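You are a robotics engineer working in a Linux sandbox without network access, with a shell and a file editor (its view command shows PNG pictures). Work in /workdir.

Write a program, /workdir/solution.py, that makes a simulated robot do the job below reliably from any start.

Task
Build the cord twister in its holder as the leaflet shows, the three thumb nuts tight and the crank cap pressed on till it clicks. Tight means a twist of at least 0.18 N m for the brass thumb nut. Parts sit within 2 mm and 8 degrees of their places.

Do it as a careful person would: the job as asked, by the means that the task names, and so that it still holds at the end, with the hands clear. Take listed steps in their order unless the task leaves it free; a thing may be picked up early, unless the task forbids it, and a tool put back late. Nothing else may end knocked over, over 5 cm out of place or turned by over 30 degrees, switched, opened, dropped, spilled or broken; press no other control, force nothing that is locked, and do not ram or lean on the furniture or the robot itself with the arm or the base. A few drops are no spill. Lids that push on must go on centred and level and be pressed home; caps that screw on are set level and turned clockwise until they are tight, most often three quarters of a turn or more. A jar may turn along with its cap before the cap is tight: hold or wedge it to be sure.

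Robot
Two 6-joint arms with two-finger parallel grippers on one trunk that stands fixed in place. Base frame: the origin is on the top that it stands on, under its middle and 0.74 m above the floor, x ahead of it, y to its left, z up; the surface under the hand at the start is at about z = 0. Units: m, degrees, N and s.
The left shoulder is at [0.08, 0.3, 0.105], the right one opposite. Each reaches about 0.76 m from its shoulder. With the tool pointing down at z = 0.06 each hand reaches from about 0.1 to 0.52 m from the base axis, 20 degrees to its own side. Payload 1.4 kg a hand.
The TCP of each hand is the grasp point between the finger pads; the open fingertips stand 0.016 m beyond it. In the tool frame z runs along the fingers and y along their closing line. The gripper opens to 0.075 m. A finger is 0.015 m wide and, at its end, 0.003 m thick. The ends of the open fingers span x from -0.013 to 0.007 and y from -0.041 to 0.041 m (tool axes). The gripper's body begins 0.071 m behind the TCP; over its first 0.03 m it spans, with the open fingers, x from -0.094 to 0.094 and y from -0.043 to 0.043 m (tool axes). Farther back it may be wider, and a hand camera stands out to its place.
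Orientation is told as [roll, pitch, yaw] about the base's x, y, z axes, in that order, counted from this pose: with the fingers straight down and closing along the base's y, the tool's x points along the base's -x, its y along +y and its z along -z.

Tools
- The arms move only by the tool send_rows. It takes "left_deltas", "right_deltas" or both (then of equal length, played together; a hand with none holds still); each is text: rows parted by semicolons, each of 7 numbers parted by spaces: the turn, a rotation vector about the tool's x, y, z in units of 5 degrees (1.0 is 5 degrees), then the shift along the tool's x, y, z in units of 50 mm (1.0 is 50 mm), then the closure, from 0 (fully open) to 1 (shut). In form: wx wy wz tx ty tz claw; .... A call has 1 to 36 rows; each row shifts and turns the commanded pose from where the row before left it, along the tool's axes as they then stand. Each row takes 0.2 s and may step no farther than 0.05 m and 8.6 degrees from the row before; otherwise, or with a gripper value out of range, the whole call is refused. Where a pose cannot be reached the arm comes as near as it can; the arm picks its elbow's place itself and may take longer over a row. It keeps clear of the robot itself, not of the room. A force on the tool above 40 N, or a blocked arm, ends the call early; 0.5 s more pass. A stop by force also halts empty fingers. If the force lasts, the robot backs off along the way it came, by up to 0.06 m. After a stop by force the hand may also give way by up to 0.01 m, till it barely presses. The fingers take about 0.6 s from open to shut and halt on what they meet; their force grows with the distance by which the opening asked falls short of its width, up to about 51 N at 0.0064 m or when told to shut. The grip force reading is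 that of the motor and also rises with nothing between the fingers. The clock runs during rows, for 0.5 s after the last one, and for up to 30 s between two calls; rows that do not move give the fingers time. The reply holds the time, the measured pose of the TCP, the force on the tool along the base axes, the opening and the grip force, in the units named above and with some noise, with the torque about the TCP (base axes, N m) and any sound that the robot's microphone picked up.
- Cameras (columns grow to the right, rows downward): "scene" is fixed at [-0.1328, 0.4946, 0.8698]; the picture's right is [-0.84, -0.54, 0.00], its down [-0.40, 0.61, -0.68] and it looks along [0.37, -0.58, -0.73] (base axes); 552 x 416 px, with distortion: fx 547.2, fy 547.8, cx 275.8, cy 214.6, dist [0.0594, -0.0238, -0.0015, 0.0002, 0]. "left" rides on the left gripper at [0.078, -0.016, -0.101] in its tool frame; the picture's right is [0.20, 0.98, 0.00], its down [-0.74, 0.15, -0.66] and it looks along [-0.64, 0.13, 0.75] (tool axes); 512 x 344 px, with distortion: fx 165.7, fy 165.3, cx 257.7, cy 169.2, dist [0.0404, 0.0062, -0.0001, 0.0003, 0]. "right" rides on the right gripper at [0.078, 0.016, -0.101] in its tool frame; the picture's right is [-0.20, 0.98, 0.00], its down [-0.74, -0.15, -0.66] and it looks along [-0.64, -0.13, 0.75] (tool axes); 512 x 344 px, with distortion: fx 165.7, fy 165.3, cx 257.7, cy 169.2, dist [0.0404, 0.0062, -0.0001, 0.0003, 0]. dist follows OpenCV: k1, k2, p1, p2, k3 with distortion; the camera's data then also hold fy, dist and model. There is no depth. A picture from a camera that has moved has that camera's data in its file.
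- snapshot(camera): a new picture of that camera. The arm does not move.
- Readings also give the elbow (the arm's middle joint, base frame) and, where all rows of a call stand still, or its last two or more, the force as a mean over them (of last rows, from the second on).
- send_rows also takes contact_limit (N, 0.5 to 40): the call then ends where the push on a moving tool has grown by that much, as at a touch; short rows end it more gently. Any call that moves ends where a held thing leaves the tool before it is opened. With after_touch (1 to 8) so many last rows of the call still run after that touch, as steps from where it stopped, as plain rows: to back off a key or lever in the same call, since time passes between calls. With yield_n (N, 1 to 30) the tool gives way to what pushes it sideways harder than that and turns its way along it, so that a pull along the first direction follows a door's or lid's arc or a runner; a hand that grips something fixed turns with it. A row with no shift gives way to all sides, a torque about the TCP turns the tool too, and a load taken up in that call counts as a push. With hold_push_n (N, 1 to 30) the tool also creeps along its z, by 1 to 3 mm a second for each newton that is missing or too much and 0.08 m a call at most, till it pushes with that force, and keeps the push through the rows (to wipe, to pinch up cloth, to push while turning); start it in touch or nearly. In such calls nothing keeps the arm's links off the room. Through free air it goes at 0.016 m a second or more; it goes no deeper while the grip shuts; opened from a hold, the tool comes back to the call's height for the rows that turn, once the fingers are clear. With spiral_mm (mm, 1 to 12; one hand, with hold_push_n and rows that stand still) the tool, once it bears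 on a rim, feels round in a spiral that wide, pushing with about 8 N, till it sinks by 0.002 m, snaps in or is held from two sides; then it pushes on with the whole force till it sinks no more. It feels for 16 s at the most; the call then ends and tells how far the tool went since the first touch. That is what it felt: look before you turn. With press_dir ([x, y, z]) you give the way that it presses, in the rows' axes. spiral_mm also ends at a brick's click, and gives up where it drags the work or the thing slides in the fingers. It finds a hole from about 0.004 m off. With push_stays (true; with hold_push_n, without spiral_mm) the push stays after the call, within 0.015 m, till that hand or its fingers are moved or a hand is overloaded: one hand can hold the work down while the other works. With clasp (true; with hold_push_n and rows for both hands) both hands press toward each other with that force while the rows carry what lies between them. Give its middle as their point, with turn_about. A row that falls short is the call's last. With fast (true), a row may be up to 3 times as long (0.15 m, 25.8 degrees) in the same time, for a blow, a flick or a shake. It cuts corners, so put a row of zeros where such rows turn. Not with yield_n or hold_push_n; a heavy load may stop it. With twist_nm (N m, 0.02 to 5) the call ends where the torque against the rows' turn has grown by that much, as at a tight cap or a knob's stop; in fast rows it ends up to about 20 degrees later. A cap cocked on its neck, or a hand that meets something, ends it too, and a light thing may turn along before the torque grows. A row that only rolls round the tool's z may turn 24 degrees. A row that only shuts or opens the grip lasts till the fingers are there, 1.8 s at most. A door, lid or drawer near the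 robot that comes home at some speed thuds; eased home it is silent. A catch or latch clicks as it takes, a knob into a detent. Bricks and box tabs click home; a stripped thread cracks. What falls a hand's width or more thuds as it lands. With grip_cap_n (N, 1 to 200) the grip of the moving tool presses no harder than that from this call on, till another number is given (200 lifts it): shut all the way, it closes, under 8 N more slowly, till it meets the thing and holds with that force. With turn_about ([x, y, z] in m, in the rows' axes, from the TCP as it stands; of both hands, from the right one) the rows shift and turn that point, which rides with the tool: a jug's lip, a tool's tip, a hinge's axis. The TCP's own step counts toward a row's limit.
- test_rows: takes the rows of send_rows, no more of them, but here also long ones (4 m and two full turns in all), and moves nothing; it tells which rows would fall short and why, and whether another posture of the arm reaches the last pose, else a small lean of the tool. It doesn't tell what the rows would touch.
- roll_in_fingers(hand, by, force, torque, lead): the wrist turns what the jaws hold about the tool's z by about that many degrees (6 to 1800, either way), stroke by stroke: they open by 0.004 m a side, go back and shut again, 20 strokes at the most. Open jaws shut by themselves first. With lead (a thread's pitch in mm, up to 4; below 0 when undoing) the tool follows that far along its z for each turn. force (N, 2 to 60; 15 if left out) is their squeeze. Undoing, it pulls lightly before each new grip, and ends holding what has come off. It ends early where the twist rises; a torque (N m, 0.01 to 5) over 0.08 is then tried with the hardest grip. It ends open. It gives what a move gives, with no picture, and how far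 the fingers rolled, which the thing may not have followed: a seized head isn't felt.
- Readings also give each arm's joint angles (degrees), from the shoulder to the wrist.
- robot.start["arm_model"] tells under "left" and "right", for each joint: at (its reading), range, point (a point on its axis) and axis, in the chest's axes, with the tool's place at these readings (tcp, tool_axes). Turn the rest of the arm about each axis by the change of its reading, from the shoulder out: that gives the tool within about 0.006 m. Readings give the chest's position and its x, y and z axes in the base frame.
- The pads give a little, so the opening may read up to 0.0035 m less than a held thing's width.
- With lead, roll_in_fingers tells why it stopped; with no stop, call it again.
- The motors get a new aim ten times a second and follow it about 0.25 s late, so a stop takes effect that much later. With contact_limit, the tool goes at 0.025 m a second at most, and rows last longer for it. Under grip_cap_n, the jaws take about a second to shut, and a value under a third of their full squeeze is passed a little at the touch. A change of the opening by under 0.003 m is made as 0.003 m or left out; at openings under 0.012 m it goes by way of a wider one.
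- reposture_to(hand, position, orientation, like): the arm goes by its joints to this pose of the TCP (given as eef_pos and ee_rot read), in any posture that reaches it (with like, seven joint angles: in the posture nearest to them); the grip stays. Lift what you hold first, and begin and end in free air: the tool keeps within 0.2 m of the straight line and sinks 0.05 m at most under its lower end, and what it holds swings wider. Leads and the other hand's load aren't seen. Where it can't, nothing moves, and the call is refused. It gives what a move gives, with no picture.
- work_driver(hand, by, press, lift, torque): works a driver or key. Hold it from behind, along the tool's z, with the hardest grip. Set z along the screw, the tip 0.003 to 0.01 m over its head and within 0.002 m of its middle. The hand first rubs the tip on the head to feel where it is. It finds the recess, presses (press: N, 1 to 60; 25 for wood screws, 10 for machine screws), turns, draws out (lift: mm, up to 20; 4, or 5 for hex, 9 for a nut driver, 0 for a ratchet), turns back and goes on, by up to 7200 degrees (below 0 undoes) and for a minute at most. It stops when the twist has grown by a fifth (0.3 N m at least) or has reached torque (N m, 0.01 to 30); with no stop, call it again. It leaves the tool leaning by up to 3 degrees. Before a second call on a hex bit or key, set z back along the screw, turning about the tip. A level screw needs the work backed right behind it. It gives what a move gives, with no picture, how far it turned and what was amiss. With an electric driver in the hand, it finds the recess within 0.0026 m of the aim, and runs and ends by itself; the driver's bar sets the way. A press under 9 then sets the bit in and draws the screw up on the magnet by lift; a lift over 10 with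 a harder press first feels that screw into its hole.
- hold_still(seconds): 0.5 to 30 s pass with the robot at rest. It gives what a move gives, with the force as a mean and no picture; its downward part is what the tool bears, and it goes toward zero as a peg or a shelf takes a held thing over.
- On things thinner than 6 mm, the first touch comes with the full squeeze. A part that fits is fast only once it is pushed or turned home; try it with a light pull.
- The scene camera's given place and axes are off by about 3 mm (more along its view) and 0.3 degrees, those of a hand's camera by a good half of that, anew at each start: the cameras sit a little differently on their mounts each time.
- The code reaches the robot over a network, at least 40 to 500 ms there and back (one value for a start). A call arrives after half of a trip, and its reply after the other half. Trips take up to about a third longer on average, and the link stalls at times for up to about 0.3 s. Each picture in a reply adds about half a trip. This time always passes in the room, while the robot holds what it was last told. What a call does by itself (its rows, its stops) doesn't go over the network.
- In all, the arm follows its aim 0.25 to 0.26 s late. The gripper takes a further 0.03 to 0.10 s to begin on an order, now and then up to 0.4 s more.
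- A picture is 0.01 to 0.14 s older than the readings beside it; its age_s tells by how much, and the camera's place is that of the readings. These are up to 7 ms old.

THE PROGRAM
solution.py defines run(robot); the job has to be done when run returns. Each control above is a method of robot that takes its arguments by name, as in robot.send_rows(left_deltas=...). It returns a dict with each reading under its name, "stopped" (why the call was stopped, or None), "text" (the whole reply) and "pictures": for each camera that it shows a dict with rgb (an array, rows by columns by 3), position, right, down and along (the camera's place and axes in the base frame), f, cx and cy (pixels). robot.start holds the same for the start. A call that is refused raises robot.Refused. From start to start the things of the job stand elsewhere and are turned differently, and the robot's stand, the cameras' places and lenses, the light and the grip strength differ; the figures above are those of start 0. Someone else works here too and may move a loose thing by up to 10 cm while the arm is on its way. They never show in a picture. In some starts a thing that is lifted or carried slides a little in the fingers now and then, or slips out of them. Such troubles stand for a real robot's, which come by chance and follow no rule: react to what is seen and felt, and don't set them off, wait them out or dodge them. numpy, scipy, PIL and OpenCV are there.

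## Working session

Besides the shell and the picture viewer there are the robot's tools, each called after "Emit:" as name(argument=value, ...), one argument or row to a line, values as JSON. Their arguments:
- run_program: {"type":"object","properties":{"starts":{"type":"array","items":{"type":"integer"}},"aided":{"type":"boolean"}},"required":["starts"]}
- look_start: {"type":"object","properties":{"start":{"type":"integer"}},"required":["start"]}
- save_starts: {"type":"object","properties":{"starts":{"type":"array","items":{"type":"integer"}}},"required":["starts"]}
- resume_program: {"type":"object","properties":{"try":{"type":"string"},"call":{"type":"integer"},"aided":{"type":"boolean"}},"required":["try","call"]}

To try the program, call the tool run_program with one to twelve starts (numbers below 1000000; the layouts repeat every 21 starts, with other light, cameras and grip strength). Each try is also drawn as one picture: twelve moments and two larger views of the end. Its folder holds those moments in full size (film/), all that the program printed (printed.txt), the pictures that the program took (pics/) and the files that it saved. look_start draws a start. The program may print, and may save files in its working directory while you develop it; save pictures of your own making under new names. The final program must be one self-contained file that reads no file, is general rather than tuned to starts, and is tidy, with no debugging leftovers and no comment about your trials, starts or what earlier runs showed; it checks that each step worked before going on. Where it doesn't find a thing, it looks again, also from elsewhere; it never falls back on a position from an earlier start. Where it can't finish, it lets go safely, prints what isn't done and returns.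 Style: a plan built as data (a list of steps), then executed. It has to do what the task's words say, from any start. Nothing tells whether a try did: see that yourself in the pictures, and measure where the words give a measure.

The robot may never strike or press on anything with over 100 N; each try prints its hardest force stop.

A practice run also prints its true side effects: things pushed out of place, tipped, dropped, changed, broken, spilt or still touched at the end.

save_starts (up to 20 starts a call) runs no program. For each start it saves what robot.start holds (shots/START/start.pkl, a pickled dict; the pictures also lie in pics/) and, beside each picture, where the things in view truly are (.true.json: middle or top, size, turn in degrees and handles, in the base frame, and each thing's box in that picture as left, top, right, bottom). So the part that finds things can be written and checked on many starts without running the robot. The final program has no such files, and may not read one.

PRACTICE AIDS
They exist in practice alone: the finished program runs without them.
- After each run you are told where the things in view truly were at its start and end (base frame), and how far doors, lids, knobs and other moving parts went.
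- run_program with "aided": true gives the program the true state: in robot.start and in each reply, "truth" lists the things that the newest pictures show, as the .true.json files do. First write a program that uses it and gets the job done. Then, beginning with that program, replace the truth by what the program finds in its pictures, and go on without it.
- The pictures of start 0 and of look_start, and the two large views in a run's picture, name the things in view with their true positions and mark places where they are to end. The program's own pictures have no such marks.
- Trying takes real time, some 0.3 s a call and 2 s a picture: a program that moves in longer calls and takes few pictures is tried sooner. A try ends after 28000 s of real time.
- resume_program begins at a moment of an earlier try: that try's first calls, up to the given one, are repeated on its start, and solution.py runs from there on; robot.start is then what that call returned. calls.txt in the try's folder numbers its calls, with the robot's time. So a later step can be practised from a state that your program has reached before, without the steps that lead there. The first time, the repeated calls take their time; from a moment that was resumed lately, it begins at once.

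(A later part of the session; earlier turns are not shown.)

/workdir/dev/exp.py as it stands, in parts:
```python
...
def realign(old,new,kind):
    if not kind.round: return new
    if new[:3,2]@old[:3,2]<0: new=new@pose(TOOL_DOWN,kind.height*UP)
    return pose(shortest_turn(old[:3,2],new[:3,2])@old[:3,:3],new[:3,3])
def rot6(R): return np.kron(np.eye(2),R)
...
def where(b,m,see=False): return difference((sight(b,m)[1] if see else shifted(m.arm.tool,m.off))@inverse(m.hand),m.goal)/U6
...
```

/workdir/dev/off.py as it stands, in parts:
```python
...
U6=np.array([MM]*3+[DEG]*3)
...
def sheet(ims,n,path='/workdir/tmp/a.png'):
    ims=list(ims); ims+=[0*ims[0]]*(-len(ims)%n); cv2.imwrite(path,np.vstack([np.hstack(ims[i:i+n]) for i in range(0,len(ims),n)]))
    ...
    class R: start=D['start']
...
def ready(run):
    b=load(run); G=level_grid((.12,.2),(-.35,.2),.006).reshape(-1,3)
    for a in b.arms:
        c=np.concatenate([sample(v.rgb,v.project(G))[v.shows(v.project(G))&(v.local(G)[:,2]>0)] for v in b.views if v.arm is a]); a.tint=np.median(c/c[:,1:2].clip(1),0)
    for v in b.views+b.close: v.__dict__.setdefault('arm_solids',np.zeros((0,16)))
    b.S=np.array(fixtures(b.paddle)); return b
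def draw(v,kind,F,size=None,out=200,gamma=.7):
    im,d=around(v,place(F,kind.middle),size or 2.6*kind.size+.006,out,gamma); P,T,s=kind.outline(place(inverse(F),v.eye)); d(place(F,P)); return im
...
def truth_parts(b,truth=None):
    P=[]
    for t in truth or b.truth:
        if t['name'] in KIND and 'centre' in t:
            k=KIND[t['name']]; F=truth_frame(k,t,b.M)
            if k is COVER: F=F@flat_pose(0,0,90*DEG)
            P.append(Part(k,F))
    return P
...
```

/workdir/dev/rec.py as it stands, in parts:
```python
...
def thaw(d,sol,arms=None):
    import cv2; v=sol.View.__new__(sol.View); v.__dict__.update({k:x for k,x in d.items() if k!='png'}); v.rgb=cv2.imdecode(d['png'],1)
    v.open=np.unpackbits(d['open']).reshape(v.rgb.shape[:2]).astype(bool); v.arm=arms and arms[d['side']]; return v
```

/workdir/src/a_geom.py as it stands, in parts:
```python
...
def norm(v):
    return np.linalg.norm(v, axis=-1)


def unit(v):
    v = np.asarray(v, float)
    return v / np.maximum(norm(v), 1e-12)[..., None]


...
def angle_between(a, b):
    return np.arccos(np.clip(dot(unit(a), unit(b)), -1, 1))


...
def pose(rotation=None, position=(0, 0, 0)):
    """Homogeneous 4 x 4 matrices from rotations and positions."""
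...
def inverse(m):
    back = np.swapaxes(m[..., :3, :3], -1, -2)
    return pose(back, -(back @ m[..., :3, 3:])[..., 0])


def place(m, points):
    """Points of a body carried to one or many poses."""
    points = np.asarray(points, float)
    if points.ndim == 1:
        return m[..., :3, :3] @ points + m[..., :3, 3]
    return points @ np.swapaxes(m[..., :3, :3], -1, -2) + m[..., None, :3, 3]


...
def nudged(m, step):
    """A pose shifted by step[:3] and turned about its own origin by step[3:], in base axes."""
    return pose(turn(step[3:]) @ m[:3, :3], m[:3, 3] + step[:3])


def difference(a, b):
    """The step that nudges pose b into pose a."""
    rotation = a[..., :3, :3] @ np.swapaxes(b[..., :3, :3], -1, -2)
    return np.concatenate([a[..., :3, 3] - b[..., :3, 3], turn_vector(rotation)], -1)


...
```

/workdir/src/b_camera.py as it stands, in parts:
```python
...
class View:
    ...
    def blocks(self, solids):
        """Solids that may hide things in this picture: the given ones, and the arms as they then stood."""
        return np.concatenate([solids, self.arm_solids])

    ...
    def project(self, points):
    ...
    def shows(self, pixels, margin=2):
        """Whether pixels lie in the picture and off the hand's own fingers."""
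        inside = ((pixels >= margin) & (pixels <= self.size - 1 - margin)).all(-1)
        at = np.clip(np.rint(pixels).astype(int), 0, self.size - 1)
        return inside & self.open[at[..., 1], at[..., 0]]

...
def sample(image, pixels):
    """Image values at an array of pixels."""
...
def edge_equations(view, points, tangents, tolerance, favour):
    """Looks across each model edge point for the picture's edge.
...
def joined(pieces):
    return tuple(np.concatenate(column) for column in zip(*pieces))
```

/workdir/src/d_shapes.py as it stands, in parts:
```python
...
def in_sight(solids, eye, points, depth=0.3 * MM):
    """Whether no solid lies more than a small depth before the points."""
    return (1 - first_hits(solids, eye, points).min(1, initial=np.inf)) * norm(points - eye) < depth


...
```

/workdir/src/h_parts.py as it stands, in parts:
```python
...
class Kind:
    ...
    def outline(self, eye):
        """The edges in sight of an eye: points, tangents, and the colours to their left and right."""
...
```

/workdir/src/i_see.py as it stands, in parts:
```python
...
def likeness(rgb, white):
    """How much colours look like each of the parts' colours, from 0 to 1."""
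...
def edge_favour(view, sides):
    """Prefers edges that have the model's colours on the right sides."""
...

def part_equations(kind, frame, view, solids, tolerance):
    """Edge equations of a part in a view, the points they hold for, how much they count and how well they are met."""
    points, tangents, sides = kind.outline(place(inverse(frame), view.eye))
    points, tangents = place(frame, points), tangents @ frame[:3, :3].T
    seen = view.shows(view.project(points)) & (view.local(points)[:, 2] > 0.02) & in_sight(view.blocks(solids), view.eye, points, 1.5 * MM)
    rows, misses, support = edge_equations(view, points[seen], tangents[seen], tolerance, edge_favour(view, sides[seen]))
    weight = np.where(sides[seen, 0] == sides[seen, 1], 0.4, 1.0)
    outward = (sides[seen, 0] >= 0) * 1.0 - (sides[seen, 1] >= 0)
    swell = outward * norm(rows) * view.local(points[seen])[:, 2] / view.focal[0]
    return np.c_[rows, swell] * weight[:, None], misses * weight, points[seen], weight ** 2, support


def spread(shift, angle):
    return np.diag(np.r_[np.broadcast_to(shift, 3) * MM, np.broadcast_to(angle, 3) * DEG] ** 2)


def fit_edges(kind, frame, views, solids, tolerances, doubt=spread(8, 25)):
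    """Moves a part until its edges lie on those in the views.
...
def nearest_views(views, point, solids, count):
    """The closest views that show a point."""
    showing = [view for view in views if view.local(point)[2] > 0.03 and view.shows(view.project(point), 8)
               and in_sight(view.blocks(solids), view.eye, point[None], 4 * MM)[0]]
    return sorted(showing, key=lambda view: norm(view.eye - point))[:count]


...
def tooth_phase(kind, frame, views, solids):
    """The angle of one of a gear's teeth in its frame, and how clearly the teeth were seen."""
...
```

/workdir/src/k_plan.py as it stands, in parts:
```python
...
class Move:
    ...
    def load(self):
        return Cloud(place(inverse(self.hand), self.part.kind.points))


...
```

View /workdir/tmp/a.png

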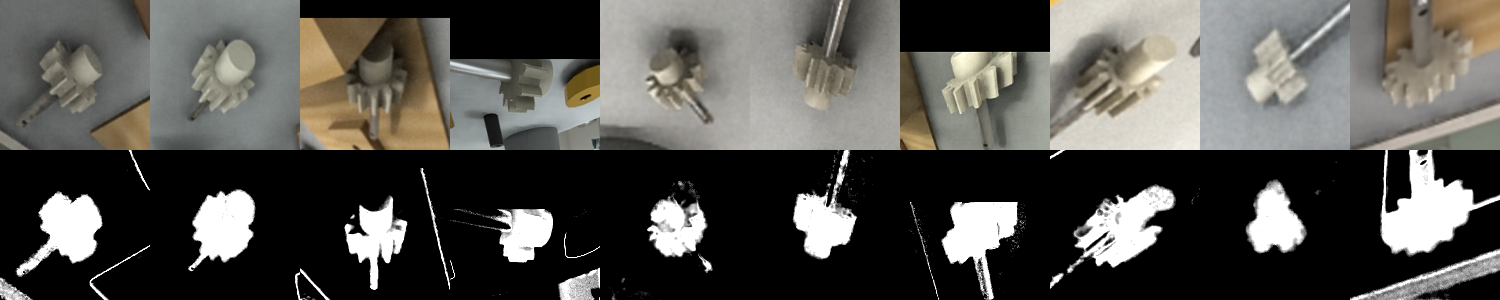

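```bash
cd /workdir; python - <<'E'
s=open('src/i_see.py').read()
i=s.index('def part_equations'); j=s.index('def spread(')
s=s[:i]+'''def teeth_equations(kind, frame, view, points, tangents, outward):
    """Like edge_equations for a gear's rim, which lies where its colour is used up on average."""
    sight, radial = points - place(inverse(frame), view.eye), unit(points * (1, 1, 0))
    normals = unit(np.cross(sight, tangents)) * outward[:, None]
    smear = np.ptp(kind.lead.z) * np.abs(dot(sight, np.cross(UP, radial))) / (np.abs(sight[:, 2]) + 1e-6)
    inset = (2.4 * np.clip(1 - smear / 4.5, 0.2, 1) - 1.5) * dot(radial, normals)
    pixels = view.project(place(frame, points[:, None] + normals[:, None] * np.arange(-4, 4.1, 0.8)[:, None] * MM))
    like = likeness(sample(view.rgb, pixels), view.white)[..., kind.lead.colour]
    misses = (like.mean(1) - 0.5) * 8.8 + inset
    support = view.shows(pixels).all(1) * np.clip(like[:, :2].mean(1) - like[:, -2:].mean(1), 0.05, 1)
    weight = np.sqrt(support) / 0.9
    return normals @ frame[:3, :3].T / MM * weight[:, None], misses * weight, support / (1 + (misses / 3) ** 2)


def part_equations(kind, frame, view, solids, tolerance):
    """Edge equations of a part in a view, the points they hold for, how much they count and how well they are met."""
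    local, tangents, sides = kind.outline(place(inverse(frame), view.eye))
    points, outward = place(frame, local), (sides[:, 0] >= 0) * 1.0 - (sides[:, 1] >= 0)
    toothed = (norm(local[:, :2]) > (kind.lead.radius - 2) * MM) & (kind.lead.teeth > 0)
    seen = view.shows(view.project(points)) & (view.local(points)[:, 2] > 0.02) & in_sight(view.blocks(solids), view.eye, points, 1.5 * MM)
    plain, toothed = np.flatnonzero(seen & ~toothed), np.flatnonzero(seen & toothed & (outward != 0))
    found = [edge_equations(view, points[plain], tangents[plain] @ frame[:3, :3].T, tolerance, edge_favour(view, sides[plain]))]
    if len(toothed):
        found.append(teeth_equations(kind, frame, view, local[toothed], tangents[toothed], outward[toothed]))
    (rows, misses, support), used = joined(found), np.r_[plain, toothed]
    outward[toothed] = 1
    weight = np.where(sides[used, 0] == sides[used, 1], 0.4, 1.0)
    swell = outward[used] * norm(rows) * view.local(points[used])[:, 2] / view.focal[0]
    return np.c_[rows, swell] * weight[:, None], misses * weight, points[used], weight ** 2, support


'''+s[j:]
open('src/i_see.py','w').write(s)
E
cat > tmp/t30.py <<'E'
import sys;sys.path.insert(0,'dev')
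from exp import *
b=ready('runs/008_start2'); A={a.side:a for a in b.arms}; V=[thaw(d,sol,A) for d in pickle.load(open('runs/018_start2/pics.pkl','rb'))]; D=pickle.load(open('runs/018_start2/s2b.pkl','rb')); side,hand,goal,_,off,_=D['extra']; a=A[side]; ims=[]
for v in V[-6:]:
    T=v.pose@inverse(a.mount); F=T@inverse(hand) if v is not V[-1] else goal; R=rot6(T[:3,:3]); Dd=R@spread((2,2,2),(.7,2,.7))@R.T
    G,sc,C=fit_edges(DRIVE,F,[v],b.S,(2.5,1.6,1,.7,.5),Dd); G=realign(F,G,DRIVE); ph=tooth_phase(DRIVE,G,[v],b.S)
    print(difference(F,goal)/U6,difference(G,goal)/U6,'%.2f'%sc,np.sqrt(np.diag(C))[:3]/MM,np.array(ph)/[DEG,1]); ims.append(draw(v,DRIVE,G,.08,250))
rng=np.random.default_rng(0)
for run in ('008_start3','008_start9','007_start4','008_start13','007_start6','007_start1'):
    b=ready('runs/'+run); o=[]
    for p in [p for p in truth_parts(b) if p.kind in(PINION,DRIVE)]:
        W=nearest_views(b.views+b.close,p.heart,b.S,6); G,sc,_=fit_edges(p.kind,nudged(p.frame@pose(position=p.kind.heart),rng.normal(0,1,6)*U6*[1.5,1.5,1.5,3,3,3])@pose(position=-p.kind.heart),W,b.S,(2.5,1.6,1,.6)); o.append('%s %.0fdeg %.2f'%(((place(G,p.kind.heart)-p.heart)/MM).round(1),angle_between(G[:3,2],p.frame[:3,2])/DEG,sc))
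    print(run,*o)
sheet(ims,6)
E
export OMP_NUM_THREADS=1 OPENBLAS_NUM_THREADS=1; python tmp/t30.py | sed 's/  */ /g'
```

```text
[ 5.16 4.92 22.56 0.77 -0.73 -7. ] [ 4.1 4.42 18.09 1.34 -0.92 -6.99] 0.82 [0.22 0.35 1.58] [-0.09 0.46]
[ 1.34 1.98 7.04 0.89 0.17 -0.07] [ 0.56 1.13 2.87 1.4 -0. -0.07] 0.83 [0.21 0.36 1.58] [-0.46 0.41]
[ 1.07 2.71 1.83 1.61 -0.26 0.38] [ 0.44 1.95 -2.89 1.85 -0.37 0.38] 0.82 [0.2 0.37 1.56] [-0.62 0.38]
[ 1.07 2.51 0.99 1.2 -0.42 0.13] [ 0.41 1.6 -3.46 1.58 -0.54 0.13] 0.85 [0.21 0.36 1.58] [-0.56 0.41]
[ 1.02 2.38 0.8 0.79 -0.36 0.04] [ 0.36 1.48 -3.3 1.26 -0.5 0.04] 0.86 [0.21 0.35 1.58] [-0.65 0.4 ]
[0. 0. 0. 0. 0. 0.] [ 0.31 0.84 -1.9 0.8 -0.98 0. ] 0.72 [0.2 0.31 1.59] [-0.46 0.48]
008_start3 [ 0.6 -0.1 0.1] 1deg 0.56 [-0.2 1.1 0.4] 1deg 0.58 [ 0.4 -0.2 0.8] 3deg 0.59 [-0.2 0.4 -1.6] 1deg 0.53
008_start9 [-0.2 0.2 0.6] 1deg 0.47 [-0.2 0. 0.6] 0deg 0.52 [-1. -0.4 1.4] 1deg 0.50 [ 0. 0.3 -0.4] 5deg 0.47
007_start4 [-0.6 0.1 -0.8] 3deg 0.52 [-1.1 0.1 -0.3] 0deg 0.61 [ 0.9 -0.5 -1.1] 2deg 0.53 [-0.2 0.3 -1.8] 3deg 0.51
008_start13 [-0.2 -0.7 -0.1] 1deg 0.58 [ 0.6 -0.3 0.5] 0deg 0.49 [-0.6 0.1 1.6] 4deg 0.49 [-0.2 0.1 -0.7] 4deg 0.48
007_start6 [-0.6 -0.2 -0.9] 1deg 0.66 [-0.1 -0. -1.1] 2deg 0.51 [ 0. -0.9 -1.1] 3deg 0.64 [-1.2 1.2 -1.7] 5deg 0.22
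007_start1 [ 0.1 0.3 -1.4] 1deg 0.57 [0.2 1. 0.5] 0deg 0.52 [ 0.4 0.3 -1.1] 1deg 0.55 [-0.6 1.8 -2.2] 6deg 0.20
```

View /workdir/tmp/a.png

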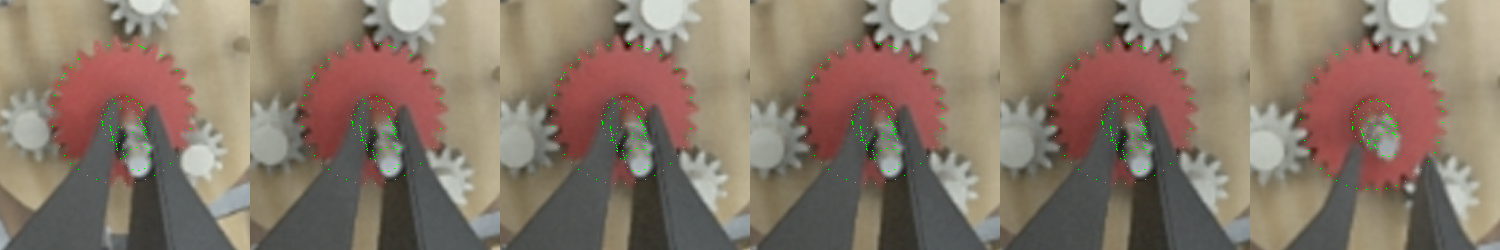

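```bash
cd /workdir; wc -l src/*.py dev/*.py; ls runs | tail -30
```

```text
   191 src/a_geom.py
   134 src/b_camera.py
   199 src/c_calib.py
   157 src/d_shapes.py
   182 src/e_arm.py
    91 src/g_paddle.py
   140 src/h_parts.py
   233 src/i_see.py
   209 src/k_plan.py
    82 src/m_bench.py
    82 dev/ba.py
    21 dev/cam.py
    26 dev/dims.py
   116 dev/exp.py
    36 dev/fitm.py
    59 dev/har.py
    45 dev/kin.py
     8 dev/ld.py
   113 dev/off.py
    22 dev/rec.py
  2146 total
007_start3
007_start4
007_start6
007_start7
008_start10
008_start11
008_start12
008_start13
008_start14
008_start2
008_start3
008_start9
009_start10
009_start13
009_start2
010_start2
011_start2
012_start2
013_start2
014_start2
015_start2
016_start2
017_start2
018_start2
019_start2
020_start2
021_start2
022_start2
023_start2
024_start2
```

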